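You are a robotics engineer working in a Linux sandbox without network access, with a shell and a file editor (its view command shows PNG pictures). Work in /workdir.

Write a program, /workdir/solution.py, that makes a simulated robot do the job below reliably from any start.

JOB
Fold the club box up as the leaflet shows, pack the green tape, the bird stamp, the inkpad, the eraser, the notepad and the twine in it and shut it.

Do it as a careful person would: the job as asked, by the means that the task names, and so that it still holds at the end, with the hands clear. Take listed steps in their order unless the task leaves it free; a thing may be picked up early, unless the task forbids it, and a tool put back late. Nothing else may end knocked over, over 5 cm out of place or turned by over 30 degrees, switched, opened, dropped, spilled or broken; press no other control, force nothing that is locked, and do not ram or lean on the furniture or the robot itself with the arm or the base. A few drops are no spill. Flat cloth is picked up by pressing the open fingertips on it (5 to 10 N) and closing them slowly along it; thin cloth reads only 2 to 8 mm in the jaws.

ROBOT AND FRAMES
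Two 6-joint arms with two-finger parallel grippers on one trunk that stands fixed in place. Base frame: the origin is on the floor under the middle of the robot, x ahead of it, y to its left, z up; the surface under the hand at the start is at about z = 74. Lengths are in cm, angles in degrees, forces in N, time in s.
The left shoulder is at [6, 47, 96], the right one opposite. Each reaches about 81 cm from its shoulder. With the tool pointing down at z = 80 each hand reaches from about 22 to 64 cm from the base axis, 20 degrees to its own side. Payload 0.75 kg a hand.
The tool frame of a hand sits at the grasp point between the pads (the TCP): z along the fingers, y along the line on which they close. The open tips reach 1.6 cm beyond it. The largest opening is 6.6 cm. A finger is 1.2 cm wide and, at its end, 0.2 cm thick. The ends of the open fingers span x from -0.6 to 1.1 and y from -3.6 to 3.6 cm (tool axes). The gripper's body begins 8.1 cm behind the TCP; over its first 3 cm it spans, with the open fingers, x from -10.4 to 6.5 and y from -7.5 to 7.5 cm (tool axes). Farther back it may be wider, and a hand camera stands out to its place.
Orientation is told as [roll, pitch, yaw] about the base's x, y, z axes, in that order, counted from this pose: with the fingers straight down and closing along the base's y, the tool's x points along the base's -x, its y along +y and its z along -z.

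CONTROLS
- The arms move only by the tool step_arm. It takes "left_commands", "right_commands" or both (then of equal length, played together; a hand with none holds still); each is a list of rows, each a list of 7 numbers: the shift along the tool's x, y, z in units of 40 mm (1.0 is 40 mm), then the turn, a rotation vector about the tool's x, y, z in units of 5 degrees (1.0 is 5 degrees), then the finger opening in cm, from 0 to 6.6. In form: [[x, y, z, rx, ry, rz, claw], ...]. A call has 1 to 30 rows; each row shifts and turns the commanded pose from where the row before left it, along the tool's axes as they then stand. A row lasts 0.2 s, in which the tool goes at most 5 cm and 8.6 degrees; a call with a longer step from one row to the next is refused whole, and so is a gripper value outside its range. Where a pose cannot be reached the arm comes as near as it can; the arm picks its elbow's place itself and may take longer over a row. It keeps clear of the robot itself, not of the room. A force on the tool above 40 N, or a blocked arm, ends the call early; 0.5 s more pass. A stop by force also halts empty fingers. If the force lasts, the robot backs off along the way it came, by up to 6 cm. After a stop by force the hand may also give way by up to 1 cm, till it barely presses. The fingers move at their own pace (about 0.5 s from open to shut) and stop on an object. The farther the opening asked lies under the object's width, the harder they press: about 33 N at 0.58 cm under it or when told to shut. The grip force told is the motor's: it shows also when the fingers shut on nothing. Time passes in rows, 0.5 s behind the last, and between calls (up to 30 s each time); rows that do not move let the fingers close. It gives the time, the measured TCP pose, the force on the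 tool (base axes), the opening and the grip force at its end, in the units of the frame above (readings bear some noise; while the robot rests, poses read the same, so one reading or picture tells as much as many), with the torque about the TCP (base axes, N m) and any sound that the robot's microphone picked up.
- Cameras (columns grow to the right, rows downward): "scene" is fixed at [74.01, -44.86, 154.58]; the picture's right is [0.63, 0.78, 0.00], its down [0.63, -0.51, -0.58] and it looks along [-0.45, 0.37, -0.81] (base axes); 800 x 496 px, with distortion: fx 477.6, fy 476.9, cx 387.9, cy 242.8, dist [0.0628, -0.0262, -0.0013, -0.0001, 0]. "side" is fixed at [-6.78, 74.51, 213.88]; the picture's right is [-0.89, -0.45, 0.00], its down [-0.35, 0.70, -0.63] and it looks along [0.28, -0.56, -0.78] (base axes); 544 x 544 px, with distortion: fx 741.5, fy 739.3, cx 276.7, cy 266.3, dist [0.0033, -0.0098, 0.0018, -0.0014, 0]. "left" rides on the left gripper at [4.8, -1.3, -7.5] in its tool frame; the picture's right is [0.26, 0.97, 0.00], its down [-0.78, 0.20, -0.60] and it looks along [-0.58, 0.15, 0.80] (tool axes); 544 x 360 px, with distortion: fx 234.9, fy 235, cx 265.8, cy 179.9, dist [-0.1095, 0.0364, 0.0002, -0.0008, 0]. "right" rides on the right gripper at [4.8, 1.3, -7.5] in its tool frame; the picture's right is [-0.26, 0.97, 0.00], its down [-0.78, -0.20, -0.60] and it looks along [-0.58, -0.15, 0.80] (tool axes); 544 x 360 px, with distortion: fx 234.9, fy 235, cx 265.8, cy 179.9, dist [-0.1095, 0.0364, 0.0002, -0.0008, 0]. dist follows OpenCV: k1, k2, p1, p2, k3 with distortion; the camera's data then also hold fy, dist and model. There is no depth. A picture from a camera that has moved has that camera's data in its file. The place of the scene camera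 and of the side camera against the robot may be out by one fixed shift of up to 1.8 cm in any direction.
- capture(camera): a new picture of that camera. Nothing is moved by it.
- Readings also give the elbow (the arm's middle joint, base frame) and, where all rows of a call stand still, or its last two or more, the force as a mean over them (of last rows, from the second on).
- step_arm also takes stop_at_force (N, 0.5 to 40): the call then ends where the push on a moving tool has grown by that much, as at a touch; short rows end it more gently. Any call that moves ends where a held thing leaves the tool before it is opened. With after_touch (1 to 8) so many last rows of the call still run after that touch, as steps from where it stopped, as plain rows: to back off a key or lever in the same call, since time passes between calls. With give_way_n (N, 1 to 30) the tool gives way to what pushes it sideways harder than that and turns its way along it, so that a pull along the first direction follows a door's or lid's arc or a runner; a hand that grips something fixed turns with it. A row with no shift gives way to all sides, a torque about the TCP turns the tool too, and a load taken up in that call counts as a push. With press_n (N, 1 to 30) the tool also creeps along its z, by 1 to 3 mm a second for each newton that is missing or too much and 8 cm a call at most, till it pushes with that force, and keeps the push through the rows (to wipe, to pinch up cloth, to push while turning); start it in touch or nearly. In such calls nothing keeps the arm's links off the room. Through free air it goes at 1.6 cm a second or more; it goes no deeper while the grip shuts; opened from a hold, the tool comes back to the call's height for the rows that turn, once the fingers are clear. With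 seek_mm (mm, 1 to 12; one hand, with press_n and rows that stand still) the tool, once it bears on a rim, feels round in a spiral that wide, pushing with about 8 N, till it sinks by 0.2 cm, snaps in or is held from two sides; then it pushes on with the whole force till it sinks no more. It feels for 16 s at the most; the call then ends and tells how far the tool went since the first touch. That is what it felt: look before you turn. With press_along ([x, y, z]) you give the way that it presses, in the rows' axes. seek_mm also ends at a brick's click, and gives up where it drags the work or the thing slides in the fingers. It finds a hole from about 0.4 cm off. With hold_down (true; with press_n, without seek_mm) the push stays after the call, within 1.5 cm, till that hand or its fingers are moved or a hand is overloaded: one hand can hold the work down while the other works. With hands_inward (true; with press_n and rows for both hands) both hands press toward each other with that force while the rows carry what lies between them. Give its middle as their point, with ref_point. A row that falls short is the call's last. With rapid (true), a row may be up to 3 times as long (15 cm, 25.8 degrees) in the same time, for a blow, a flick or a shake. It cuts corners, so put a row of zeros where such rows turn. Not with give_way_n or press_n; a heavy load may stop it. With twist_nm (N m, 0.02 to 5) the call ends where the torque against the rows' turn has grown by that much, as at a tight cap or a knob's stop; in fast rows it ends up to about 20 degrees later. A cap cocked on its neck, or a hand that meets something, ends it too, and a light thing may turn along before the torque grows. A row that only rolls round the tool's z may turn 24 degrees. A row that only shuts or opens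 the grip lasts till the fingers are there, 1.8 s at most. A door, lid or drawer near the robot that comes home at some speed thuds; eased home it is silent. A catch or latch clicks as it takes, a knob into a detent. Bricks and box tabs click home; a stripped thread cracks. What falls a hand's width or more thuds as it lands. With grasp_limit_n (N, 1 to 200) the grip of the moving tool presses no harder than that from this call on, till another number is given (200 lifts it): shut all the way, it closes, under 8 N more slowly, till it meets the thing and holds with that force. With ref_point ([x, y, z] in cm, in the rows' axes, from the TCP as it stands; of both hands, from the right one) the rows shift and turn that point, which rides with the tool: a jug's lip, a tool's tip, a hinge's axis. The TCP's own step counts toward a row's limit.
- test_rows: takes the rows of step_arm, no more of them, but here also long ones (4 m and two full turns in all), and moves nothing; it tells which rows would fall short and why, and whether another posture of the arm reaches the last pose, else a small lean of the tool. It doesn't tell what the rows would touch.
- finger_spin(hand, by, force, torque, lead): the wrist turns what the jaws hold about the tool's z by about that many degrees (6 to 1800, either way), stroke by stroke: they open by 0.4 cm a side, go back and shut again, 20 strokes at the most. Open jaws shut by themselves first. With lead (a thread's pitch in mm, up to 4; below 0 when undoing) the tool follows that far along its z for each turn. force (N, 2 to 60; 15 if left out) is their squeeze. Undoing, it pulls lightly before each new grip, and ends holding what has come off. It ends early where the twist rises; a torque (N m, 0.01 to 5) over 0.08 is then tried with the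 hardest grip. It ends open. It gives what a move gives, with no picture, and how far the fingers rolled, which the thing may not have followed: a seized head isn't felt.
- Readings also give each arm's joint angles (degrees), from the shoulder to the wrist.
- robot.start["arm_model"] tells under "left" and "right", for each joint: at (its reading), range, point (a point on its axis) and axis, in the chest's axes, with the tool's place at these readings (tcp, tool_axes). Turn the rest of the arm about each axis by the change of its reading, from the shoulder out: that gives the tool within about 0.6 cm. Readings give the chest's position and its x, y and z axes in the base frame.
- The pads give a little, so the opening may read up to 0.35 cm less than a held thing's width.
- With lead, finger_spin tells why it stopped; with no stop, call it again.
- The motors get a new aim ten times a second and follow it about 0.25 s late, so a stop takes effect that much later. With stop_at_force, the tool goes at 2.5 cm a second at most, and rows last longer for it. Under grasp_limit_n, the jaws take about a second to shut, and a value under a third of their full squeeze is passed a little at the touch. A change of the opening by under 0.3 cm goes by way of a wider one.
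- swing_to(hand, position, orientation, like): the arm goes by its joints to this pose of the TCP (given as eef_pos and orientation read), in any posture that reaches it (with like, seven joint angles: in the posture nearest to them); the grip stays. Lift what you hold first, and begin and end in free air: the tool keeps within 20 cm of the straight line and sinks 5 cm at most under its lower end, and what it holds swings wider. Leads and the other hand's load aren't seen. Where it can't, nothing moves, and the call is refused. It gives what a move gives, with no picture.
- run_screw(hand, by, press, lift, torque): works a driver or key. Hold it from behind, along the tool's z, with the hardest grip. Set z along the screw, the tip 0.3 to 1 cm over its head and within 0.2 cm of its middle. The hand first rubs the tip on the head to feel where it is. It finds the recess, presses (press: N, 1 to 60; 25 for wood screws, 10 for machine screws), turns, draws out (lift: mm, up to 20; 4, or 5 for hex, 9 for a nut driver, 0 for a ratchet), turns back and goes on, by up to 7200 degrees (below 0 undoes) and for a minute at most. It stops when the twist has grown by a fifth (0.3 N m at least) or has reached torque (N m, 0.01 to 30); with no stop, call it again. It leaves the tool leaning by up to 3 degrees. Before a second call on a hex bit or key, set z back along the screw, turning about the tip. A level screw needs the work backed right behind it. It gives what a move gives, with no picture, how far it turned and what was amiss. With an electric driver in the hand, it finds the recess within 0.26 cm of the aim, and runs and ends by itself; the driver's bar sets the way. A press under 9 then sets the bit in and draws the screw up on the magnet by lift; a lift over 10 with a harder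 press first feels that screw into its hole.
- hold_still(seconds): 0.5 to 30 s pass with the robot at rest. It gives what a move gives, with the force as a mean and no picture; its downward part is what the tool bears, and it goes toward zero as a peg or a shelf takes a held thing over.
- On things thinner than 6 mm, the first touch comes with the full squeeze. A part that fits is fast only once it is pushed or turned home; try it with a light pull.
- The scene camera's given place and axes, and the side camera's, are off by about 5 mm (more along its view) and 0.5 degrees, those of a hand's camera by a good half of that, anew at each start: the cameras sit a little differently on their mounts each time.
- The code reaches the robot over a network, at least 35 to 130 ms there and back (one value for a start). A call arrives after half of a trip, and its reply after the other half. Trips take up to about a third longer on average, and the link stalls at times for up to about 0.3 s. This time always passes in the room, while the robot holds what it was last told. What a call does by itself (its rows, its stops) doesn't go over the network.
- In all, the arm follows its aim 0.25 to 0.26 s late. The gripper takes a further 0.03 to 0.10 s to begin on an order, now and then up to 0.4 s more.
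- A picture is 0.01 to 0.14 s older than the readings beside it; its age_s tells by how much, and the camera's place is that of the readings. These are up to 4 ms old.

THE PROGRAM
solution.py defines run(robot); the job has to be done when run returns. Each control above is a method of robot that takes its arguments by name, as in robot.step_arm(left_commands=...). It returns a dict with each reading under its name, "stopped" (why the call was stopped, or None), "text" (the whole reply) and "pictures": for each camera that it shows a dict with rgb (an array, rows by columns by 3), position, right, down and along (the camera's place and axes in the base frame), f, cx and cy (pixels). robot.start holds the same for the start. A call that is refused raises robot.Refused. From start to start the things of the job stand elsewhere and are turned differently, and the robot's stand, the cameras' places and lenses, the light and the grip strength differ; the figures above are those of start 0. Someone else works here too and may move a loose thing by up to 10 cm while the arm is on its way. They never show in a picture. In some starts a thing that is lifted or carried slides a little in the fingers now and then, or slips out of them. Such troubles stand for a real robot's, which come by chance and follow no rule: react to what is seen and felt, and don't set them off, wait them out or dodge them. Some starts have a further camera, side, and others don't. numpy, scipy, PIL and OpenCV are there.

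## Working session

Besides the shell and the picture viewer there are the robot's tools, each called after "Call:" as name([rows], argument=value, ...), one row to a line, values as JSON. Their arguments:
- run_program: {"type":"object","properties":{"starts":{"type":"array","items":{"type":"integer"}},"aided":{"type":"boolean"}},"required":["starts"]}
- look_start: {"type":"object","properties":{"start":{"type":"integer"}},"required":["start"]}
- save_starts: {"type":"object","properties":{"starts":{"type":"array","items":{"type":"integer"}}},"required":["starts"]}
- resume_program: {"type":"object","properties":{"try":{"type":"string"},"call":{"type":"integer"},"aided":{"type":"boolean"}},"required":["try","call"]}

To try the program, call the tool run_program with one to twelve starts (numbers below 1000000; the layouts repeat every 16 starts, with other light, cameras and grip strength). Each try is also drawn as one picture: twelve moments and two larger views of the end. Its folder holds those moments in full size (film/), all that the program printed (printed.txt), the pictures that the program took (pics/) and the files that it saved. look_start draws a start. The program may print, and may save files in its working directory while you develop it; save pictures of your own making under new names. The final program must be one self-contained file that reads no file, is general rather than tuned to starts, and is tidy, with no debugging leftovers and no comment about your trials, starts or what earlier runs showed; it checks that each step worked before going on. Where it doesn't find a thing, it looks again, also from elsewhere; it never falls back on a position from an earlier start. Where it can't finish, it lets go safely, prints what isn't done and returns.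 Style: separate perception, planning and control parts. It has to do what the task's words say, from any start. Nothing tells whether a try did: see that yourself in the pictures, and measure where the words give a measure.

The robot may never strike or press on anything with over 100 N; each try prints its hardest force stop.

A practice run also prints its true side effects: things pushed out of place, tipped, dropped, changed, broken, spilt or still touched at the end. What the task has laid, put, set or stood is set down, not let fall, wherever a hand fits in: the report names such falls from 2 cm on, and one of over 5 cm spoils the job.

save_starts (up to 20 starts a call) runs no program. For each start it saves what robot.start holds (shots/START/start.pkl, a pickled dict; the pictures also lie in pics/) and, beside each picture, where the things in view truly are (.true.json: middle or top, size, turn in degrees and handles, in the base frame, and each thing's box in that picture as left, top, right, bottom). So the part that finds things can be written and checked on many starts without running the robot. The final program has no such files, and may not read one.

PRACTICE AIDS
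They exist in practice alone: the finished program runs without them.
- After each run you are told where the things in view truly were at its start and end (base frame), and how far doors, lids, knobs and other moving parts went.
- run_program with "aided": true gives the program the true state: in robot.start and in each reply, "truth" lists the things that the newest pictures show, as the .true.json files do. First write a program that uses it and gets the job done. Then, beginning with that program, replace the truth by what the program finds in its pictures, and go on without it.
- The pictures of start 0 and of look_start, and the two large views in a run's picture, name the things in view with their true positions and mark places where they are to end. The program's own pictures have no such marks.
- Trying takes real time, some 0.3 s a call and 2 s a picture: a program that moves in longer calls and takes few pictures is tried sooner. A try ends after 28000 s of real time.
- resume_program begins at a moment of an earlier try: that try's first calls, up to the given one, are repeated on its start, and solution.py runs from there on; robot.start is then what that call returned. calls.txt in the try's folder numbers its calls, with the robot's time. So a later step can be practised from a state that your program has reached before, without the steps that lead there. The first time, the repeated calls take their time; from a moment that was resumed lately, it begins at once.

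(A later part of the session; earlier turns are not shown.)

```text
truly, at the start (base frame, cm): club box middle [36.7, -11.8, 74.1], turned -90.0 degrees; green tape middle [52.3, 8.0, 74.9], turned -169.0 degrees; club box inside top [36.8, -11.8, 74.3], turned -90.0 degrees; bird stamp middle [28.2, -38.6, 75.0], turned -63.0 degrees; inkpad middle [28.0, -31.6, 74.9], turned 152.0 degrees; eraser middle [39.3, 8.6, 74.8], turned 16.0 degrees; notepad middle [29.5, 6.4, 74.8], turned -126.0 degrees; twine middle [47.7, -39.8, 75.0], turned -46.0 degrees; club box left side middle [36.7, -0.4, 74.1], turned to 0.0 degrees (shut 90.0, open 0.0); club box left front ear middle [28.5, -0.4, 74.1], turned to -0.0 degrees (shut 90.0, open 0.0); club box left back ear middle [44.5, -0.4, 74.1], turned to 0.0 degrees (shut 90.0, open 0.0); club box front wall middle [28.7, -11.8, 74.1], turned to -0.0 degrees (shut 90.0, open 0.0); club box wall top middle [26.1, -11.8, 74.1], turned to -0.0 degrees (shut 90.0, open 0.0); club box back wall middle [44.6, -11.8, 74.1], turned to -0.0 degrees (shut 90.0, open 0.0); club box left lid wing middle [52.2, -1.5, 74.1], turned to 0.0 degrees (shut 90.0, open 0.0); club box inner wall middle [23.6, -11.8, 74.1], turned to -0.0 degrees (shut 90.0, open 0.0)
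truly, at the end (base frame, cm): club box middle [35.7, -1.4, 74.1], turned -91.0 degrees; club box inside top [35.8, -1.4, 74.3], turned -91.0 degrees; purple bead middle [29.9, 26.3, 76.1], turned -90.0 degrees; gold spacer middle [34.9, 26.3, 75.7], turned -90.0 degrees; dotted bead middle [39.9, 26.3, 76.2], turned -90.0 degrees; end ball middle [29.9, 31.0, 76.0], turned -90.0 degrees; pink bead middle [34.9, 31.0, 76.1], turned -90.0 degrees; bead board middle [34.9, 31.0, 74.9], turned -90.0 degrees; club box left side middle [35.9, 7.7, 76.4], turned to 91.0 degrees (shut 90.0, open 0.0); club box left lid wing middle [36.4, 7.3, 76.7], turned to 87.9 degrees (shut 90.0, open 0.0); gold spacer middle [29.9, 35.7, 75.7], turned -90.0 degrees; yellow bead middle [39.9, 35.7, 76.1], turned -90.0 degrees; club box wall top middle [30.3, -1.3, 78.7], turned to 83.3 degrees (shut 90.0, open 0.0); club box lid middle [36.4, -1.4, 78.3], turned to 95.9 degrees (shut 90.0, open 0.0); club box right side middle [35.4, -10.6, 76.4], turned to 89.9 degrees (shut 90.0, open 0.0); club box inner wall middle [30.7, -1.3, 76.5], turned to 95.7 degrees (shut 90.0, open 0.0)
truly, parts that move: club box left side turns from 90 (shut) to 0 (open) degrees: 0 at the start, 0 to 146.5 on the way, 91 at the end; club box left front ear turns from 90 (shut) to 0 (open) degrees: -0 at the start, -27.9 to 148.5 on the way, 89.6 at the end; club box left back ear turns from 90 (shut) to 0 (open) degrees: 0 at the start, -27.9 to 148.2 on the way, 89.4 at the end; club box front wall turns from 90 (shut) to 0 (open) degrees: -0 at the start, -2 to 90.8 on the way, 89.4 at the end; club box wall top turns from 90 (shut) to 0 (open) degrees: -0 at the start, -0 to 98.6 on the way, 83.3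 at the end; club box back wall turns from 90 (shut) to 0 (open) degrees: -0 at the start, -1.7 to 88.5 on the way, 87.9 at the end; club box left lid wing turns from 90 (shut) to 0 (open) degrees: 0 at the start, 0 to 151 on the way, 87.9 at the end; club box inner wall turns from 90 (shut) to 0 (open) degrees: -0 at the start, -0 to 104.7 on the way, 95.7 at the end
there is no free way for the green tape

start 111: the program ran to its end; ended at 1368 s after 851 calls; force stops 2, the hardest at 46 N; side effects: none; picture: runs/054_start111/film.png
truly, at the start (base frame, cm): club box middle [39.6, -6.5, 74.1], turned -72.0 degrees; green tape middle [31.3, 13.5, 74.9], turned 78.0 degrees; club box inside top [39.7, -6.4, 74.3], turned -72.0 degrees; bird stamp middle [47.2, -26.2, 75.0], turned -94.0 degrees; inkpad middle [38.6, -30.4, 74.9], turned 84.0 degrees; eraser middle [54.4, 15.6, 74.8], turned -67.0 degrees; notepad middle [44.3, 12.9, 74.8], turned -163.0 degrees; twine middle [31.6, -35.8, 75.0], turned -52.0 degrees; club box left side middle [36.1, 4.4, 74.1], turned to 0.0 degrees (shut 90.0, open 0.0); club box left front ear middle [28.3, 1.9, 74.1], turned to -0.0 degrees (shut 90.0, open 0.0); club box left back ear middle [43.6, 6.8, 74.1], turned to 0.0 degrees (shut 90.0, open 0.0); club box right front ear middle [35.3, -19.8, 74.1], turned to -0.0 degrees (shut 90.0, open 0.0); club box right side middle [43.1, -17.3, 74.1], turned to 0.0 degrees (shut 90.0, open 0.0); club box left lid wing middle [51.2, 8.2, 74.1], turned to 0.0 degrees (shut 90.0, open 0.0); purple bead middle [34.9, 31.3, 76.1], turned -90.0 degrees; club box front wall middle [32.0, -8.9, 74.1], turned to -0.0 degrees (shut 90.0, open 0.0)
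truly, at the end (base frame, cm): club box middle [29.9, -0.9, 74.1], turned -102.0 degrees; green tape middle [29.3, 4.1, 75.2], turned 127.0 degrees; club box inside top [30.1, -0.9, 74.3], turned -102.0 degrees; bird stamp middle [32.0, -6.1, 75.3], turned 170.0 degrees; inkpad middle [27.6, -5.7, 75.2], turned -7.0 degrees; eraser middle [32.6, -1.3, 75.1], turned -9.0 degrees; notepad middle [33.6, 3.0, 75.1], turned 170.0 degrees; twine middle [28.7, -1.0, 75.3], turned -63.0 degrees; purple bead middle [34.9, 31.3, 76.1], turned -90.0 degrees; club box left side middle [31.8, 8.0, 76.4], turned to 91.3 degrees (shut 90.0, open 0.0); gold spacer middle [39.9, 31.3, 75.7], turned -90.0 degrees; club box left front ear middle [26.0, 6.4, 76.3], turned to 89.6 degrees (shut 90.0, open 0.0); end ball middle [34.9, 36.0, 76.0], turned -90.0 degrees; club box left back ear middle [36.6, 4.4, 76.3], turned to 87.7 degrees (shut 90.0, open 0.0); dotted bead middle [44.9, 31.3, 76.2], turned -90.0 degrees; bead board middle [39.9, 36.0, 74.9], turned -90.0 degrees
truly, parts that move: club box left side turns from 90 (shut) to 0 (open) degrees: 0 at the start, 0 to 147 on the way, 91.3 at the end; club box left front ear turns from 90 (shut) to 0 (open) degrees: -0 at the start, -29 to 149.3 on the way, 89.6 at the end; club box left back ear turns from 90 (shut) to 0 (open) degrees: 0 at the start, -29 to 148.5 on the way, 87.7 at the end; club box right front ear turns from 90 (shut) to 0 (open) degrees: -0 at the start, -33.2 to 148.6 on the way, 89.6 at the end; club box right side turns from 90 (shut) to 0 (open) degrees: 0 at the start, 0 to 147.9 on the way, 89.1 at the end; club box left lid wing turns from 90 (shut) to 0 (open) degrees: 0 at the start, 0 to 152.7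 on the way, 89.2 at the end; club box front wall turns from 90 (shut) to 0 (open) degrees: -0 at the start, -0.6 to 90.8 on the way, 89.4 at the end; club box wall top turns from 90 (shut) to 0 (open) degrees: -0 at the start, -0 to 98.1 on the way, 90.5 at the end
stopped in row 2 (left hand): the force on the tool passed its limit at 46 N (the readings are from after the stop); the commanded pose is now the measured one
the left hand holds no card
stopped in row 7 (left hand): the force on the tool passed its limit at 40 N (the readings are from after the stop); the commanded pose is now the measured one

start 0: the program ran to its end; ended at 509 s after 320 calls; force stops 0; side effects: none; picture: runs/054_start0/film.png
truly, at the start (base frame, cm): club box middle [39.0, -12.1, 74.1], turned -84.0 degrees; green tape middle [31.0, 9.5, 74.9], turned -33.0 degrees; club box inside top [39.2, -12.0, 74.3], turned -84.0 degrees; bird stamp middle [36.7, -41.3, 75.0], turned 105.0 degrees; inkpad middle [48.3, -32.4, 74.9], turned 150.0 degrees; eraser middle [43.7, 7.7, 74.8], turned 138.0 degrees; notepad middle [51.2, 19.7, 74.8], turned -13.0 degrees; twine middle [48.1, -43.7, 75.0], turned -168.0 degrees; club box left side middle [37.8, -0.7, 74.1], turned to 0.0 degrees (shut 90.0, open 0.0); club box left front ear middle [29.7, -1.6, 74.1], turned to -0.0 degrees (shut 90.0, open 0.0); club box right front ear middle [32.1, -24.2, 74.1], turned to -0.0 degrees (shut 90.0, open 0.0); club box right side middle [40.2, -23.4, 74.1], turned to 0.0 degrees (shut 90.0, open 0.0); club box left back ear middle [45.6, 0.1, 74.1], turned to 0.0 degrees (shut 90.0, open 0.0); club box right back ear middle [48.0, -22.6, 74.1], turned to 0.0 degrees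 (shut 90.0, open 0.0); club box front wall middle [31.1, -12.9, 74.1], turned to -0.0 degrees (shut 90.0, open 0.0); club box left lid wing middle [53.4, -0.2, 74.1], turned to 0.0 degrees (shut 90.0, open 0.0)
truly, at the end (base frame, cm): club box middle [36.9, -7.1, 74.2], turned -87.0 degrees; green tape middle [27.9, 15.5, 74.9], turned -63.0 degrees; club box inside top [37.0, -7.1, 74.3], turned -87.0 degrees; bird stamp middle [36.7, -41.3, 75.0], turned 105.0 degrees; inkpad middle [48.3, -32.4, 74.9], turned 150.0 degrees; eraser middle [40.0, 20.4, 74.8], turned 141.0 degrees; notepad middle [51.2, 19.7, 74.8], turned -13.0 degrees; twine middle [48.1, -43.7, 75.0], turned -168.0 degrees; purple bead middle [34.9, 31.3, 76.1], turned -90.0 degrees; gold spacer middle [39.9, 31.3, 75.7], turned -90.0 degrees; end ball middle [34.9, 36.0, 76.0], turned -90.0 degrees; club box right side middle [37.4, -16.4, 76.4], turned to 85.8 degrees (shut 90.0, open 0.0); dotted bead middle [44.9, 31.3, 76.2], turned -90.0 degrees; pink bead middle [39.9, 36.0, 76.1], turned -90.0 degrees; club box right front ear middle [31.8, -13.8, 76.6], turned to 87.0 degrees (shut 90.0, open 0.0); club box left side middle [36.4, 2.2, 76.4], turned to 86.8 degrees (shut 90.0, open 0.0)
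truly, parts that move: club box left side turns from 90 (shut) to 0 (open) degrees: 0 at the start, 0 to 148.2 on the way, 86.8 at the end; club box left front ear turns from 90 (shut) to 0 (open) degrees: -0 at the start, -34.5 to 148.7 on the way, 86.5 at the end; club box right front ear turns from 90 (shut) to 0 (open) degrees: -0 at the start, -27.9 to 149.3 on the way, 87 at the end; club box right side turns from 90 (shut) to 0 (open) degrees: 0 at the start, 0 to 146.6 on the way, 85.8 at the end; club box left back ear turns from 90 (shut) to 0 (open) degrees: 0 at the start, -34.5 to 0.3 on the way, -15 at the end; club box right back ear turns from 90 (shut) to 0 (open) degrees: 0 at the start, -27.9 to 149.4 on the way, 87.2 at the end; club box front wall turns from 90 (shut) to 0 (open) degrees: -0 at the start, -0.5 to 0.6 on the way, -0.1 at the end; club box left lid wing turns from 90 (shut) to 0 (open) degrees: 0 at the start, 0 to 0.2 on the way, 0.2 at the end
the left hand cannot reach [43.2  0.2 76.4]
the left hand cannot reach [43.8  0.7 76.4]
the left hand cannot reach [44.1  0.8 76.4]

start 3: the program ran to its end; ended at 1419 s after 892 calls; force stops 0; side effects: none; picture: runs/054_start3/film.png
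truly, at the start (base frame, cm): club box middle [44.7, -16.8, 74.1], turned -119.0 degrees; green tape middle [41.9, 14.7, 74.9], turned -13.0 degrees; club box inside top [44.8, -16.8, 74.3], turned -119.0 degrees; bird stamp middle [31.2, -34.5, 75.0], turned 81.0 degrees; inkpad middle [53.2, -45.5, 74.9], turned -59.0 degrees; eraser middle [59.7, 6.8, 74.8], turned 67.0 degrees; notepad middle [41.5, 6.4, 74.8], turned 36.0 degrees; twine middle [29.4, -39.8, 75.0], turned -89.0 degrees; club box left front ear middle [43.2, -2.8, 74.1], turned to -0.0 degrees (shut 90.0, open 0.0); club box inner wall middle [33.3, -10.3, 74.1], turned to -0.0 degrees (shut 90.0, open 0.0); club box wall top middle [35.5, -11.6, 74.1], turned to -0.0 degrees (shut 90.0, open 0.0); club box front wall middle [37.8, -12.9, 74.1], turned to -0.0 degrees (shut 90.0, open 0.0); club box right front ear middle [32.0, -22.7, 74.1], turned to -0.0 degrees (shut 90.0, open 0.0); club box right side middle [39.1, -26.7, 74.1], turned to 0.0 degrees (shut 90.0, open 0.0); purple bead middle [39.9, 21.3, 76.1], turned -90.0 degrees; club box left side middle [50.3, -6.8, 74.1], turned to 0.0 degrees (shut 90.0, open 0.0)
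truly, at the end (base frame, cm): club box middle [35.5, -0.8, 74.1], turned -97.0 degrees; purple bead middle [39.9, 21.3, 76.1], turned -90.0 degrees; end ball middle [39.9, 26.0, 76.0], turned -90.0 degrees; club box left side middle [36.7, 8.3, 76.4], turned to 89.8 degrees (shut 90.0, open 0.0); club box left lid wing middle [37.2, 7.8, 76.7], turned to 89.7 degrees (shut 90.0, open 0.0); gold spacer middle [44.9, 21.3, 75.7], turned -90.0 degrees; gold spacer middle [39.9, 30.7, 75.7], turned -90.0 degrees; pink bead middle [44.9, 26.0, 76.1], turned -90.0 degrees; club box left front ear middle [31.0, 6.1, 76.4], turned to 89.6 degrees (shut 90.0, open 0.0); bead board middle [44.9, 26.0, 74.9], turned -90.0 degrees; green bead middle [44.9, 30.7, 76.1], turned -90.0 degrees; dotted bead middle [49.9, 21.3, 76.2], turned -90.0 degrees; club box left back ear middle [41.7, 5.1, 76.4], turned to 89.4 degrees (shut 90.0, open 0.0); club box wall top middle [30.2, -0.1, 78.7], turned to 77.8 degrees (shut 90.0, open 0.0); club box lid middle [36.2, -0.9, 78.4], turned to 95.7 degrees (shut 90.0, open 0.0); club box inner wall middle [30.6, -0.2, 76.6], turned to 101.1 degrees (shut 90.0, open 0.0)
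truly, parts that move: club box left front ear turns from 90 (shut) to 0 (open) degrees: -0 at the start, -41.3 to 148.1 on the way, 89.6 at the end; club box inner wall turns from 90 (shut) to 0 (open) degrees: -0 at the start, -0 to 122.1 on the way, 101.1 at the end; club box wall top turns from 90 (shut) to 0 (open) degrees: -0 at the start, -0 to 98 on the way, 77.8 at the end; club box front wall turns from 90 (shut) to 0 (open) degrees: -0 at the start, -0.8 to 90.8 on the way, 89.5 at the end; club box right front ear turns from 90 (shut) to 0 (open) degrees: -0 at the start, -27.9 to 149.5 on the way, 89.6 at the end; club box right side turns from 90 (shut) to 0 (open) degrees: 0 at the start, 0 to 146.2 on the way, 89.8 at the end; club box left side turns from 90 (shut) to 0 (open) degrees: 0 at the start, 0 to 149.8 on the way, 89.8 at the end; club box right back ear turns from 90 (shut) to 0 (open) degrees: 0 at the start, -27.9 to 150.2 on the way, 89.4 at the end

start 13: the program ran to its end; ended at 1528 s after 950 calls; force stops 1, the hardest at 40 N; side effects: none; picture: runs/054_start13/film.png
truly, at the start (base frame, cm): club box middle [34.6, -20.7, 74.1], turned -98.0 degrees; green tape middle [35.8, 11.4, 74.9], turned 67.0 degrees; club box inside top [34.8, -20.7, 74.3], turned -98.0 degrees; bird stamp middle [30.3, -48.1, 75.0], turned 76.0 degrees; inkpad middle [34.9, -41.4, 74.9], turned 95.0 degrees; eraser middle [54.3, -4.2, 74.8], turned 29.0 degrees; notepad middle [33.5, 1.6, 74.8], turned 66.0 degrees; twine middle [54.5, -41.4, 75.0], turned 139.0 degrees; club box left front ear middle [28.2, -8.2, 74.1], turned to -0.0 degrees (shut 90.0, open 0.0); club box left side middle [36.3, -9.4, 74.1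], turned to 0.0 degrees (shut 90.0, open 0.0); club box left back ear middle [44.1, -10.6, 74.1], turned to 0.0 degrees (shut 90.0, open 0.0); club box front wall middle [26.8, -19.5, 74.1], turned to -0.0 degrees (shut 90.0, open 0.0); club box wall top middle [24.2, -19.1, 74.1], turned to -0.0 degrees (shut 90.0, open 0.0); club box inner wall middle [21.7, -18.7, 74.1], turned to -0.0 degrees (shut 90.0, open 0.0); purple bead middle [29.9, 21.3, 76.1], turned -90.0 degrees; club box right side middle [32.9, -32.0, 74.1], turned to 0.0 degrees (shut 90.0, open 0.0)
truly, at the end (base frame, cm): club box middle [37.2, -2.1, 74.1], turned -71.0 degrees; green tape middle [32.6, 2.7, 75.2], turned 150.0 degrees; club box inside top [37.4, -2.0, 74.3], turned -71.0 degrees; bird stamp middle [39.7, -7.7, 75.3], turned 11.0 degrees; inkpad middle [35.8, -7.9, 75.2], turned 111.0 degrees; eraser middle [37.0, -4.6, 75.1], turned -19.0 degrees; notepad middle [35.3, -0.2, 75.1], turned 60.0 degrees; twine middle [33.4, -3.4, 75.3], turned 143.0 degrees; purple bead middle [29.9, 21.3, 76.1], turned -90.0 degrees; gold spacer middle [34.9, 21.3, 75.7], turned -90.0 degrees; end ball middle [29.9, 26.0, 76.0], turned -90.0 degrees; pink bead middle [34.9, 26.0, 76.1], turned -90.0 degrees; dotted bead middle [39.9, 21.3, 76.2], turned -90.0 degrees; bead board middle [34.9, 26.0, 74.9], turned -90.0 degrees; club box left side middle [34.0, 7.2, 76.3], turned to 72.4 degrees (shut 90.0, open 0.0); yellow bead middle [39.9, 30.7, 76.1], turned -90.0 degrees
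truly, parts that move: club box left front ear turns from 90 (shut) to 0 (open) degrees: -0 at the start, -50.6 to 149.4 on the way, 88.3 at the end; club box left side turns from 90 (shut) to 0 (open) degrees: 0 at the start, 0 to 152.3 on the way, 72.4 at the end; club box left back ear turns from 90 (shut) to 0 (open) degrees: 0 at the start, -50.5 to 149 on the way, 86.7 at the end; club box front wall turns from 90 (shut) to 0 (open) degrees: -0 at the start, -0.9 to 90.7 on the way, 41.4 at the end; club box wall top turns from 90 (shut) to 0 (open) degrees: -0 at the start, -0 to 98.8 on the way, 51.6 at the end; club box inner wall turns from 90 (shut) to 0 (open) degrees: -0 at the start, -0 to 108 on the way, 59.4 at the end; club box right side turns from 90 (shut) to 0 (open) degrees: 0 at the start, 0 to 148.6 on the way, 87.2 at the end; club box right front ear turns from 90 (shut) to 0 (open) degrees: -0 at the start, -36.1 to 148.7 on the way, 86.8 at the end
the inner wall caught on an ear
the inner wall caught on an ear
stopped in row 3 (right hand): the force on the tool passed its limit at 40 N (the readings are from after the stop); the commanded pose is now the measured one
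the left hand holds no card
the left hand cannot reach [37.1  5.  80.2]

start 1: the program ran to its end; ended at 947 s after 624 calls; force stops 0; side effects: none; picture: runs/054_start1/film.png
truly, at the start (base frame, cm): club box middle [39.4, -15.0, 74.1], turned -106.0 degrees; green tape middle [27.2, 18.0, 74.9], turned -89.0 degrees; club box inside top [39.6, -15.1, 74.3], turned -106.0 degrees; bird stamp middle [42.1, -39.7, 75.0], turned -136.0 degrees; inkpad middle [56.8, -36.7, 74.9], turned -69.0 degrees; eraser middle [53.7, -2.2, 74.8], turned -85.0 degrees; notepad middle [39.2, 13.6, 74.8], turned 123.0 degrees; twine middle [50.1, -42.9, 75.0], turned 4.0 degrees; club box left front ear middle [34.8, -1.8, 74.1], turned to -0.0 degrees (shut 90.0, open 0.0); club box left side middle [42.6, -4.1, 74.1], turned to 0.0 degrees (shut 90.0, open 0.0); club box front wall middle [31.8, -12.8, 74.1], turned to -0.0 degrees (shut 90.0, open 0.0); club box wall top middle [29.3, -12.1, 74.1], turned to -0.0 degrees (shut 90.0, open 0.0); club box inner wall middle [26.9, -11.3, 74.1], turned to -0.0 degrees (shut 90.0, open 0.0); club box left back ear middle [50.2, -6.3, 74.1], turned to 0.0 degrees (shut 90.0, open 0.0); club box right back ear middle [43.8, -28.2, 74.1], turned to 0.0 degrees (shut 90.0, open 0.0); club box right side middle [36.2, -26.0, 74.1], turned to 0.0 degrees (shut 90.0, open 0.0)
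truly, at the end (base frame, cm): club box middle [27.9, -1.7, 78.1], turned -93.0 degrees; green tape middle [27.2, 18.0, 74.9], turned -89.0 degrees; club box inside top [28.1, -1.7, 78.0], turned -93.0 degrees; bird stamp middle [42.1, -39.7, 75.0], turned -136.0 degrees; inkpad middle [56.8, -36.7, 74.9], turned -69.0 degrees; eraser middle [54.5, 12.1, 74.8], turned -70.0 degrees; notepad middle [51.9, 20.8, 74.8], turned 150.0 degrees; twine middle [50.1, -42.9, 75.0], turned 4.0 degrees; purple bead middle [34.9, 26.3, 76.1], turned -90.0 degrees; club box left side middle [29.9, 7.5, 79.7], turned to 86.8 degrees (shut 90.0, open 0.0); club box left front ear middle [26.0, 4.8, 83.6], turned to 87.6 degrees (shut 90.0, open 0.0); gold spacer middle [39.9, 26.3, 75.7], turned -90.0 degrees; end ball middle [34.9, 31.0, 76.0], turned -90.0 degrees; pink bead middle [39.9, 31.0, 76.1], turned -90.0 degrees; dotted bead middle [44.9, 26.3, 76.2], turned -90.0 degrees; bead board middle [39.9, 31.0, 74.9], turned -90.0 degrees
truly, parts that move: club box left front ear turns from 90 (shut) to 0 (open) degrees: -0 at the start, -35.6 to 149.4 on the way, 87.6 at the end; club box left side turns from 90 (shut) to 0 (open) degrees: 0 at the start, 0 to 148.4 on the way, 86.8 at the end; club box front wall turns from 90 (shut) to 0 (open) degrees: -0 at the start, -0.6 to 90.6 on the way, 52.6 at the end; club box wall top turns from 90 (shut) to 0 (open) degrees: -0 at the start, -0 to 98.5 on the way, 54.5 at the end; club box inner wall turns from 90 (shut) to 0 (open) degrees: -0 at the start, -0.3 to 108.9 on the way, 62.9 at the end; club box left back ear turns from 90 (shut) to 0 (open) degrees: 0 at the start, -35.6 to 147.8 on the way, 85.6 at the end;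 club box right back ear turns from 90 (shut) to 0 (open) degrees: 0 at the start, -46.9 to 150 on the way, 86.5 at the end; club box right side turns from 90 (shut) to 0 (open) degrees: 0 at the start, 0 to 151.3 on the way, 87.8 at the end
```

```bash
cd /workdir; for s in 102 105 0; do echo "== $s"; sed -n '/CK s2/,$p' runs/054_start$s/log.txt | cut -c1-210 | tail -14; done
```

```text
== 102
235 pinched r [ -8.8 -10.2   2.1] F [3 4 5] w 0.2 | [34.8, -6.4] 4.0 1 front ear+=87
237 held r [-1.9 -7.5  2.6] F [ 7  7 -5] w 0.18 | [34.5, -6.4] 4.0  front ear-=150
248 look leriscsi 0.91 [34.3 -6.3  5.3] err [-0.2  0.1  0.3] front ear-:88/88
   STOP 254 ["left hand out of reach, approached as far as the arm can: row 2 (row 2: the arm would meet the robot's body; short by 1.6 cm and 2.0 degrees)"]
254 trouble left hand out of reach, approached as far as the arm can
263 look leriscsi 0.90 [34.1 -5.6  4.7] err [-0.3  0.1  0.7] back ear-:-14/-13
   STOP 269 ["left hand out of reach, approached as far as the arm can: row 2 (row 2: the arm would meet the robot's body; short by 1.6 cm and 2.0 degrees)"]
269 trouble left hand out of reach, approached as far as the arm can
278 look leriscsi 0.91 [34.1 -5.2  4.4] err [-0.2  0.2  0.4] back ear-:-13/-13
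   STOP 284 ["left hand out of reach, approached as far as the arm can: row 2 (row 2: the arm would meet the robot's body; short by 1.7 cm and 2.0 degrees)"]
284 trouble left hand out of reach, approached as far as the arm can
293 look leriscsi 0.91 [34.  -4.8  4. ] err [-0.3  0.2  1. ] back ear-:-13/-13
FAILED folding the ears it did not come out right in 3 tries {'side+': 85.7, 'front ear+': 87.1, 'back ear+': -12.2, 'front': 0.0, 'back': -1.0, 'top': 0.7, 'wing+': 0.2, 'inner': 0.1, 'side-': 85.9, 'back ear-
ERR [('run', 69), ('run', 6), ('run', 58), ('fold_ears', 95), ('repeat', 52)] plan.Trouble: it did not come out right in 3 tries
== 105
241 pinched r [ -8.7 -10.1   2.3] F [-1  0  7] w 0.22 | [35.0, -6.0] 4.0 1 front ear+=87
243 held r [-2.1 -7.2  2.6] F [ 5  5 -5] w 0.2 | [34.8, -6.0] 4.0  front ear-=149
254 look leriscsi 0.90 [34.3 -6.1  4.3] err [-0.4 -0.2  0.3] front ear-:88/87
   STOP 259 ["left hand out of reach, approached as far as the arm can: row 3 (row 3: the arm would meet the robot's body; short by 0.4 cm and 0.0 degrees)"]
259 trouble left hand out of reach, approached as far as the arm can
268 look leriscsi 0.89 [34.2 -6.   3.9] err [-0.4 -0.2 -0.1] back ear-:-13/-16
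   STOP 270 ["left hand out of reach, approached as far as the arm can: row 12 (row 12: the arm would meet the robot's body; short by 0.6 cm and 0.0 degrees)"]
270 trouble left hand out of reach, approached as far as the arm can
279 look leriscsi 0.89 [34.2 -6.   3.9] err [-0.4 -0.2 -0.1] back ear-:-14/-16
   STOP 284 ["left hand out of reach, approached as far as the arm can: row 3 (row 3: the arm would meet the robot's body; short by 0.4 cm and 0.0 degrees)"]
284 trouble left hand out of reach, approached as far as the arm can
293 look leriscsi 0.89 [34.2 -5.9  3.8] err [-0.4 -0.2 -0.2] back ear-:-14/-16
FAILED folding the ears it did not come out right in 3 tries {'wing-': 0.3, 'back ear-': -16.0, 'side+': 86.9, 'front ear+': 86.7, 'back ear+': -20.9, 'lid': 0.4, 'front': 0.1, 'side-': 86.9, 'back': -0.4, 'fla
ERR [('run', 69), ('run', 6), ('run', 58), ('fold_ears', 95), ('repeat', 52)] plan.Trouble: it did not come out right in 3 tries
== 0
241 pinched l [8.9 9.9 2.7] F [-1  3  0] w 0.18 | [36.3, -7.3] 4.0  back ear-=87
241 trouble the left hand cannot reach [43.2  0.2 76.4]
253 look leriscsi 0.93 [36.1 -7.7  4.7] err [-0.3  0.   0.7] back ear+:-15/-16
261 pinched r [ 0.6 -9.   3. ] F [5 4 0] w 0.18 | [36.4, -7.7] 5.0  side-=89
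262 carried r [ 0.5 -9.3  3. ] F [-5 -7  4] w 0.18 | [36.6, -6.4] 2.0  
270 look leriscsi 0.93 [36.3 -6.4  2.6] err [-0.3  0.   0.6] 
283 pinched l [ 8.6 10.2  2.3] F [-1  1  2] w 0.22 | [36.6, -6.4] 2.0  side-=86
283 trouble the left hand cannot reach [43.8  0.7 76.4]
295 look leriscsi 0.93 [36.4 -6.7  3. ] err [-0.2  0.1  0. ] back ear+:-16/-16
308 pinched l [ 8.8 10.   2.3] F [-1  1  6] w 0.18 | [36.7, -6.8] 3.0  
308 trouble the left hand cannot reach [44.1  0.8 76.4]
320 look leriscsi 0.93 [36.6 -7.   3.4] err [-0.3  0.1  0.4] back ear+:-16/-15
FAILED folding the ears it did not come out right in 3 tries {'side+': 86.8, 'front ear+': 86.5, 'front ear-': 87.0, 'side-': 85.8, 'back ear+': -15.0, 'back ear-': 87.2, 'front': -0.1, 'wing+': 0.2, 'top': 1.4
ERR [('run', 69), ('run', 6), ('run', 58), ('fold_ears', 95), ('repeat', 52)] plan.Trouble: it did not come out right in 3 tries
```

```bash
cd /workdir; for s in 103 13 1; do echo "== $s"; sed -n '/CK s4/,/CK s6/p' runs/054_start$s/log.txt | grep -v "plan\|locate\|gripped\|down \|roll [1-3] " | cut -c1-170; done
```

```text
== 103
CK s4 302 t=500 wall 972 cpu 53
316 roll 4 r [-4.6 -4.8  6.3] F [-7 -6  5] w 3.41 | [36.6, -6.1] 4.0  top=54 inner=8
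317 roll 5 r [-4.5 -4.8  5.5] F [-3 -1  8] w 4.31 | [36.6, -6.1] 4.0  front ear-=96 top=68 inner=12
318 roll 6 r [-4.4 -4.8  4.7] F [-3 -1  7] w 4.47 | [36.6, -6.1] 4.0  side-=88 top=83
319 roll 7 r [-4.3 -4.7  4.1] F [-1  1  8] w 4.43 | [36.6, -6.1] 4.0  top=92
320 roll 8 r [-4.2 -4.7  3.6] F [1 0 9] w 4.3 | [36.6, -6.1] 4.0  front ear-=93 top=98 inner=14
321 roll 9 r [-4.2 -4.6  3. ] F [2 0 9] w 4.14 | [36.6, -6.1] 4.0  inner=24
322 roll 10 r [-4.3 -4.7  2.2] F [4 2 9] w 3.77 | [36.6, -6.1] 4.0  inner=38
323 roll 11 r [-4.5 -4.7  1.5] F [4 2 7] w 3.3 | [36.6, -6.1] 4.0  inner=51
327 low r [-4.9 -4.9  1.2] F [13  9 -5] w 3.37 | [36.6, -6.1] 4.0  front ear-=90 inner=59
328 low r [-4.8 -4.9  1.3] F [ -6 -10  11] w 2.15 | [36.4, -6.1] 3.0  inner=62
332 shut r [-4.8 -4.7  1.3] F [-5 -5 10] w 1.96 | [36.5, -5.9] 3.0  top=90 inner=72
334 look lesc 0.92 [36.1 -6.2  2.9] err [-0.4 -0.3 -0.1] top:74/90 inner:107/72
340 press 10 l [-5.3  6.2  4.7] F [ 1 -3  9] w 0.0 | [36.9, -5.8] 3.0  top=71 inner=104
341 press 17 l [-5.3  6.2  4.7] F [ 1 -5 15] w 0.0 | [36.9, -5.8] 3.0  
342 press 24 l [-5.3  6.2  4.6] F [  6 -10  19] w 0.0 | [36.9, -5.8] 3.0  
343 press 31 l [-5.4  6.2  4.6] F [  6 -12  23] w 0.0 | [36.9, -5.8] 3.0  
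353 look leriscsi 0.94 [36.4 -6.1  2.7] err [-0.4 -0.4 -0.3] top:86/71 inner:75/103
364 trouble the inner wall caught on an ear
375 look leriscsi 0.92 [36.5 -5.5  2.4] err [-0.3 -0.3 -0.6] top:73/57 inner:34/52
387 roll 4 r [-4.3 -5.   3.7] F [-5 -6  3] w 4.43 | [36.8, -5.2] 3.0  front=79 inner=66
388 roll 5 r [-4.4 -5.   3.1] F [1 0 5] w 4.4 | [36.8, -5.2] 3.0  inner=71
389 roll 6 r [-4.3 -5.   2.6] F [2 2 6] w 4.19 | [36.8, -5.2] 2.0  front=83 inner=77
390 roll 7 r [-4.5 -5.   1.6] F [1 2 3] w 3.71 | [36.8, -5.2] 2.0  front=86 top=65 inner=83
391 roll 8 r [-4.8 -5.   1.2] F [3 0 5] w 3.22 | [36.8, -5.2] 2.0  top=72
394 low r [-5.  -5.   1.2] F [ 7  6 -5] w 3.25 | [36.8, -5.2] 2.0  inner=86
398 low r [-5.1 -5.   0.9] F [11  4 -3] w 2.04 | [36.7, -5.1] 2.0 1 front=89 top=78 inner=91
402 shut r [-6.  -4.8  0.9] F [3 3 0] w 0.84 | [36.1, -4.9] 2.0 1 back=-1 top=73 inner=107
404 look lesc 0.93 [35.7 -5.2  1.7] err [-0.4 -0.3 -0.3] 
411 press 10 l [-5.3  6.   4.8] F [ 2 -4 12] w 0.0 | [36.0, -4.9] 2.0  top=70
412 press 17 l [-5.3  6.1  4.8] F [ 4 -7 15] w 0.0 | [36.0, -4.9] 2.0  
413 press 24 l [-5.4  6.1  4.8] F [  6 -10  22] w 0.0 | [36.0, -4.9] 2.0 1 
414 press 31 l [-5.4  6.1  4.8] F [  7 -12  27] w 0.0 | [36.0, -4.9] 2.0 1 
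424 look leriscsi 0.89 [35.3 -4.8  1.9] err [-0.5 -0.4 -0.1] top:76/70 inner:30/108
CK s5 424 t=671 wall 1285 cpu 77
431 pinched r [ 0.4 -9.2  3. ] F [-1 -1  1] w 0.19 | [35.7, -4.6] 2.0  
432 carried r [ 0.6 -9.2  3. ] F [4 7 0] w 0.18 | [29.1, -3.5] -5.0  
435 look lerisc 0.84 [28.8 -3.8 -4.6] err [-0.3 -0.3  0.4] top:78/70 inner:29/108
442 tipped 50 r [ 3.3 -9.1  5.7] F [-17 -11   6] w 0.2 | [30.3, -3.8] -4.0 37 side-=92
443 tipped 98 r [ 9.1 -9.   5.2] F [-15 -13  14] w 0.2 | [35.0, -4.1] -4.0 92 back ear-=94
445 tipped 44 r [ 5.  -9.2  6. ] F [12  8 -3] w 0.19 | [31.3, -3.9] -4.0 52 side-=88 back ear-=87
454 look leriscsi 0.72 [28.7 -3.9 -3.7] err [] top:77/70 inner:28/63 back:47/46
CK s6 454 t=723 wall 1380 cpu 83
== 13
CK s4 338 t=573 wall 1094 cpu 68
352 roll 4 r [-4.9 -4.8  6.2] F [-6 -6  6] w 3.36 | [35.3, -6.2] 5.0  top=52 inner=8
353 roll 5 r [-4.9 -4.8  5.3] F [-4 -1  6] w 4.29 | [35.3, -6.2] 5.0  top=70 front ear-=94
354 roll 6 r [-4.6 -4.8  4.4] F [-2  1  5] w 4.44 | [35.3, -6.2] 5.0  top=90 side-=89
355 roll 7 r [-4.5 -4.7  3.8] F [0 0 8] w 4.41 | [35.3, -6.2] 5.0  top=97 inner=11
356 roll 8 r [-4.5 -4.7  3.3] F [-1 -1  9] w 4.35 | [35.3, -6.2] 5.0  inner=19
357 roll 9 r [-4.4 -4.7  2.8] F [1 2 9] w 4.12 | [35.3, -6.2] 5.0  inner=29
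358 roll 10 r [-4.6 -4.7  2. ] F [3 2 8] w 3.68 | [35.3, -6.2] 5.0  inner=43 front ear-=90
359 roll 11 r [-4.7 -4.8  1.4] F [4 1 7] w 3.22 | [35.2, -6.2] 5.0  inner=54
363 low r [-4.9 -5.   1.2] F [7 3 9] w 3.25 | [35.2, -6.2] 5.0  inner=59
365 low r [-4.8 -5.   1.2] F [ 6 -4 20] w 2.15 | [35.0, -6.3] 5.0  inner=62
369 shut r [-4.8 -5.   1.2] F [ 2 -7 18] w 2.06 | [35.0, -6.3] 5.0  top=93 inner=68
371 look lesc 0.87 [35.  -6.1  5.1] err [-0.   0.2  0.1] top:75/93 inner:107/68
378 press 10 l [-5.1  6.2  4.8] F [ 2 -2 12] w 0.0 | [35.0, -6.2] 5.0  top=90 inner=72
379 press 17 l [-5.1  6.2  4.8] F [ 4 -7 16] w 0.0 | [35.0, -6.2] 5.0  
380 press 24 l [-5.1  6.2  4.8] F [  4 -11  19] w 0.0 | [35.0, -6.2] 5.0  
381 press 31 l [-5.1  6.2  4.8] F [  6 -11  25] w 0.0 | [35.0, -6.2] 5.0  
391 look leriscsi 0.91 [34.5 -8.1  2.5] err [0.1 0.2 0.5] front:50/88 top:72/93 inner:32/64
404 roll 4 r [-4.1 -4.9  3.8] F [-5 -5  3] w 4.99 | [34.6, -8.4] 3.0  front=76
405 roll 5 r [-4.7 -4.9  3.6] F [-6 -7 19] w 4.73 | [34.6, -8.4] 3.0  front=70 top=38 inner=70
406 roll 6 r [-4.7 -4.8  3.6] F [-10 -12  30] w 4.7 | [34.6, -8.4] 3.0  inner=73
407 trouble the inner wall caught on an ear
418 look leriscsi 0.83 [34.6 -7.7  3.1] err [0.1 0.1 0.1] top:69/46 inner:33/42
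431 roll 4 r [-4.4 -5.   3.6] F [-5 -4  2] w 4.73 | [34.9, -8.4] 3.0 1 front=72 top=35 inner=85
432 roll 5 r [-4.4 -5.   3.4] F [-1 -5 18] w 4.76 | [34.9, -8.4] 3.0  
433 roll 6 r [-4.4 -4.9  3.3] F [ -5 -10  25] w 4.64 | [34.9, -8.4] 3.0  top=30 inner=93
434 trouble the inner wall caught on an ear
445 look leriscsi 0.85 [34.9 -7.6  3.6] err [0.1 0.1 0.6] top:71/46 inner:30/49
458 roll 4 r [-4.3 -5.   3.6] F [-5 -5  1] w 4.44 | [34.7, -7.6] 3.0  front=81 top=64 inner=58
459 roll 5 r [-4.5 -5.   3.1] F [1 0 4] w 4.47 | [34.7, -7.6] 3.0  inner=62
460 roll 6 r [-4.5 -5.   2.6] F [-1  0  5] w 4.18 | [34.7, -7.6] 3.0  top=67 inner=68
461 roll 7 r [-4.5 -5.   1.8] F [2 2 5] w 3.68 | [34.7, -7.6] 3.0  front=86 top=71 inner=73 front ear-=89
462 roll 8 r [-4.8 -4.9  1.2] F [3 1 5] w 3.19 | [34.7, -7.6] 3.0  top=79
465 low r [-5.  -5.   1.3] F [ 7  5 -4] w 3.22 | [34.7, -7.6] 3.0  inner=76
469 low r [-5.1 -5.1  1.2] F [11  8 -4] w 1.97 | [34.6, -7.6] 3.0 1 front=88 top=83 inner=82
   STOP 470 ['stopped in row 3 (right hand): the held thing left the tool; the commanded pose is now the measured one']
474 shut r [-5.6 -5.1  1.3] F [ 1  1 -5] w 0.81 | [34.6, -7.6] 3.0  top=73 inner=108
476 look lesc 0.87 [34.8 -7.4  3.4] err [0.2 0.2 0.4] 
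483 press 10 l [-5.3  5.8  4.9] F [ 3 -2 12] w 0.0 | [34.5, -7.5] 3.0  
484 press 17 l [-5.3  5.8  4.9] F [ 2 -4 16] w 0.0 | [34.5, -7.5] 3.0  
485 press 24 l [-5.3  5.9  4.9] F [ 4 -8 21] w 0.0 | [34.5, -7.5] 3.0  
486 press 31 l [-5.3  5.9  4.9] F [ 3 -5 29] w 0.0 | [34.5, -7.5] 3.0  
496 look leriscsi 0.87 [34.3 -7.1  3. ] err [0.  0.1 0. ] inner:107/108
CK s5 496 t=807 wall 1537 cpu 101
504 pinched r [ 0.5 -9.3  3. ] F [-1 -1  0] w 0.17 | [34.2, -7.3] 3.0  top=70
505 carried r [ 0.7 -9.1  3. ] F [3 7 0] w 0.17 | [28.7, -3.6] -6.0  
508 look lerisc 0.89 [28.8 -3.4 -5.4] err [0.1 0.2 0.6] top:77/70
515 tipped 50 r [ 3.4 -9.2  5.5] F [-17 -14   5] w 0.2 | [29.7, -3.9] -4.0 35 
516 tipped 98 r [ 9.1 -9.1  4.8] F [-16 -13   9] w 0.2 | [34.5, -4.3] -4.0 91 back ear-=90
518 tipped 44 r [ 5.2 -9.2  5.8] F [11  9 -3] w 0.2 | [30.8, -3.7] -5.0 53 back ear+=86 inner=63 back ear-=86 back=51
527 look leriscsi 0.70 [28.4 -3.3 -4.5] err [] top:77/70 inner:107/63 back:46/45
CK s6 527 t=861 wall 1638 cpu 107
== 1
CK s4 308 t=504 wall 996 cpu 58
322 roll 4 r [-4.3 -4.8  6.3] F [-6 -5  4] w 3.44 | [35.8, -6.1] 5.0  top=58 inner=7 front ear-=90
323 roll 5 r [-4.1 -4.8  5.4] F [0 0 5] w 4.32 | [35.8, -6.1] 5.0  top=72
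324 roll 6 r [-4.1 -4.8  4.7] F [-2  1  5] w 4.72 | [35.8, -6.1] 5.0  top=83 inner=10
325 roll 7 r [-4.  -4.8  3.9] F [0 1 6] w 4.4 | [35.8, -6.1] 5.0  top=96 side-=90
326 roll 8 r [-3.9 -4.7  3.5] F [1 0 7] w 4.4 | [35.8, -6.1] 5.0  inner=14
327 roll 9 r [-3.9 -4.6  2.9] F [2 1 8] w 4.16 | [35.8, -6.1] 5.0  inner=23
328 roll 10 r [-3.9 -4.6  2. ] F [3 0 6] w 3.68 | [35.8, -6.1] 4.0  inner=36
329 roll 11 r [-4.1 -4.6  1.6] F [4 2 6] w 3.2 | [35.8, -6.1] 4.0  inner=45
333 low r [-4.8 -5.   1.1] F [6 3 7] w 3.24 | [35.8, -6.1] 4.0  inner=58
337 low r [-5.  -4.8  1.1] F [15  7 -3] w 2.2 | [35.5, -5.9] 3.0  inner=64
341 shut r [-5.9 -4.5  1.1] F [2 3 0] w 1.64 | [34.8, -5.8] 3.0  top=79 inner=90
343 look lesc 0.89 [35.2 -5.6  3.5] err [0.4 0.2 0.5] inner:107/90
   STOP 344 ['stopped in row 2 (right hand): the held thing left the tool; the commanded pose is now the measured one']
351 press 10 l [-5.3  6.1  4.8] F [ 2 -4 10] w 0.0 | [34.6, -5.7] 4.0  side+=90 top=71 inner=107
352 press 17 l [-5.3  6.1  4.8] F [ 2 -2 17] w 0.0 | [34.6, -5.7] 4.0  
353 press 24 l [-5.3  6.1  4.8] F [ 3 -6 25] w 0.0 | [34.6, -5.7] 4.0  
354 press 31 l [-5.3  6.1  4.8] F [  6 -11  27] w 0.0 | [34.6, -5.7] 3.0  
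364 look leriscsi 0.91 [34.8 -5.5  3.7] err [0.4 0.  0.7] top:77/70 inner:107/108
377 roll 4 r [-4.3 -4.8  3.9] F [-5 -6  3] w 4.48 | [34.5, -5.6] 3.0  front=77
378 roll 5 r [-4.3 -4.7  3.3] F [ 0 -3  5] w 4.32 | [34.5, -5.6] 3.0  inner=73
379 roll 6 r [-4.3 -4.7  2.9] F [ 1 -2  6] w 4.16 | [34.5, -5.6] 3.0  front=82 top=50 inner=83
380 roll 7 r [-4.4 -4.6  1.9] F [4 1 3] w 3.72 | [34.4, -5.6] 3.0  front=86 top=58 inner=87
381 roll 8 r [-4.6 -4.6  1.4] F [4 2 4] w 3.28 | [34.4, -5.6] 3.0  top=67
385 low r [-5.  -5.1  1.1] F [ 0 -1 -4] w 3.28 | [34.4, -5.6] 3.0  top=76
389 low r [-5.1 -4.8  1.2] F [10  7 -6] w 2.04 | [34.4, -5.5] 3.0 1 front=89 inner=92
393 shut r [-5.9 -4.8  1.1] F [4 5 0] w 0.84 | [33.7, -5.3] 3.0 1 top=72 inner=108
395 look lesc 0.89 [34.  -5.   3.4] err [0.3 0.3 0.4] side-:94/89
402 press 10 l [-5.3  6.   4.8] F [ 2 -2  9] w 0.0 | [33.6, -5.3] 3.0  inner=106
403 press 17 l [-5.3  6.   4.8] F [ 2 -7 17] w 0.0 | [33.6, -5.3] 3.0  
404 press 24 l [-5.3  6.1  4.8] F [  5 -10  23] w 0.0 | [33.6, -5.3] 3.0  
405 press 31 l [-5.3  6.1  4.7] F [  8 -12  27] w 0.0 | [33.6, -5.3] 3.0  
415 look leriscsi 0.93 [33.7 -4.9  3.5] err [0.3 0.1 0.5] top:76/71 inner:106/106
CK s5 415 t=643 wall 1261 cpu 77
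423 pinched r [ 0.8 -8.7  3.3] F [0 0 0] w 0.16 | [33.3, -4.8] 3.0  
424 carried r [ 0.9 -8.9  3.3] F [4 7 0] w 0.16 | [28.2, -3.6] -5.0  
427 look lerisc 0.87 [28.7 -3.4 -4.6] err [0.5 0.2 0.4] top:77/70
434 tipped 50 r [ 3.7 -9.   5.9] F [-15  -9   5] w 0.2 | [29.3, -3.9] -5.0 37 lid=3
435 tipped 98 r [ 9.2 -9.   4.8] F [-14 -11   8] w 0.2 | [33.8, -4.3] -5.0 90 inner=63 back=90 lid=-0
437 tipped 44 r [ 5.  -9.2  5.9] F [12  8 -3] w 0.16 | [30.0, -4.0] -5.0 48 back=46
446 look leriscsi 0.71 [28.4 -3.5 -4.4] err [] top:77/70 inner:106/63 back:46/45
CK s6 446 t=694 wall 1356 cpu 84
```

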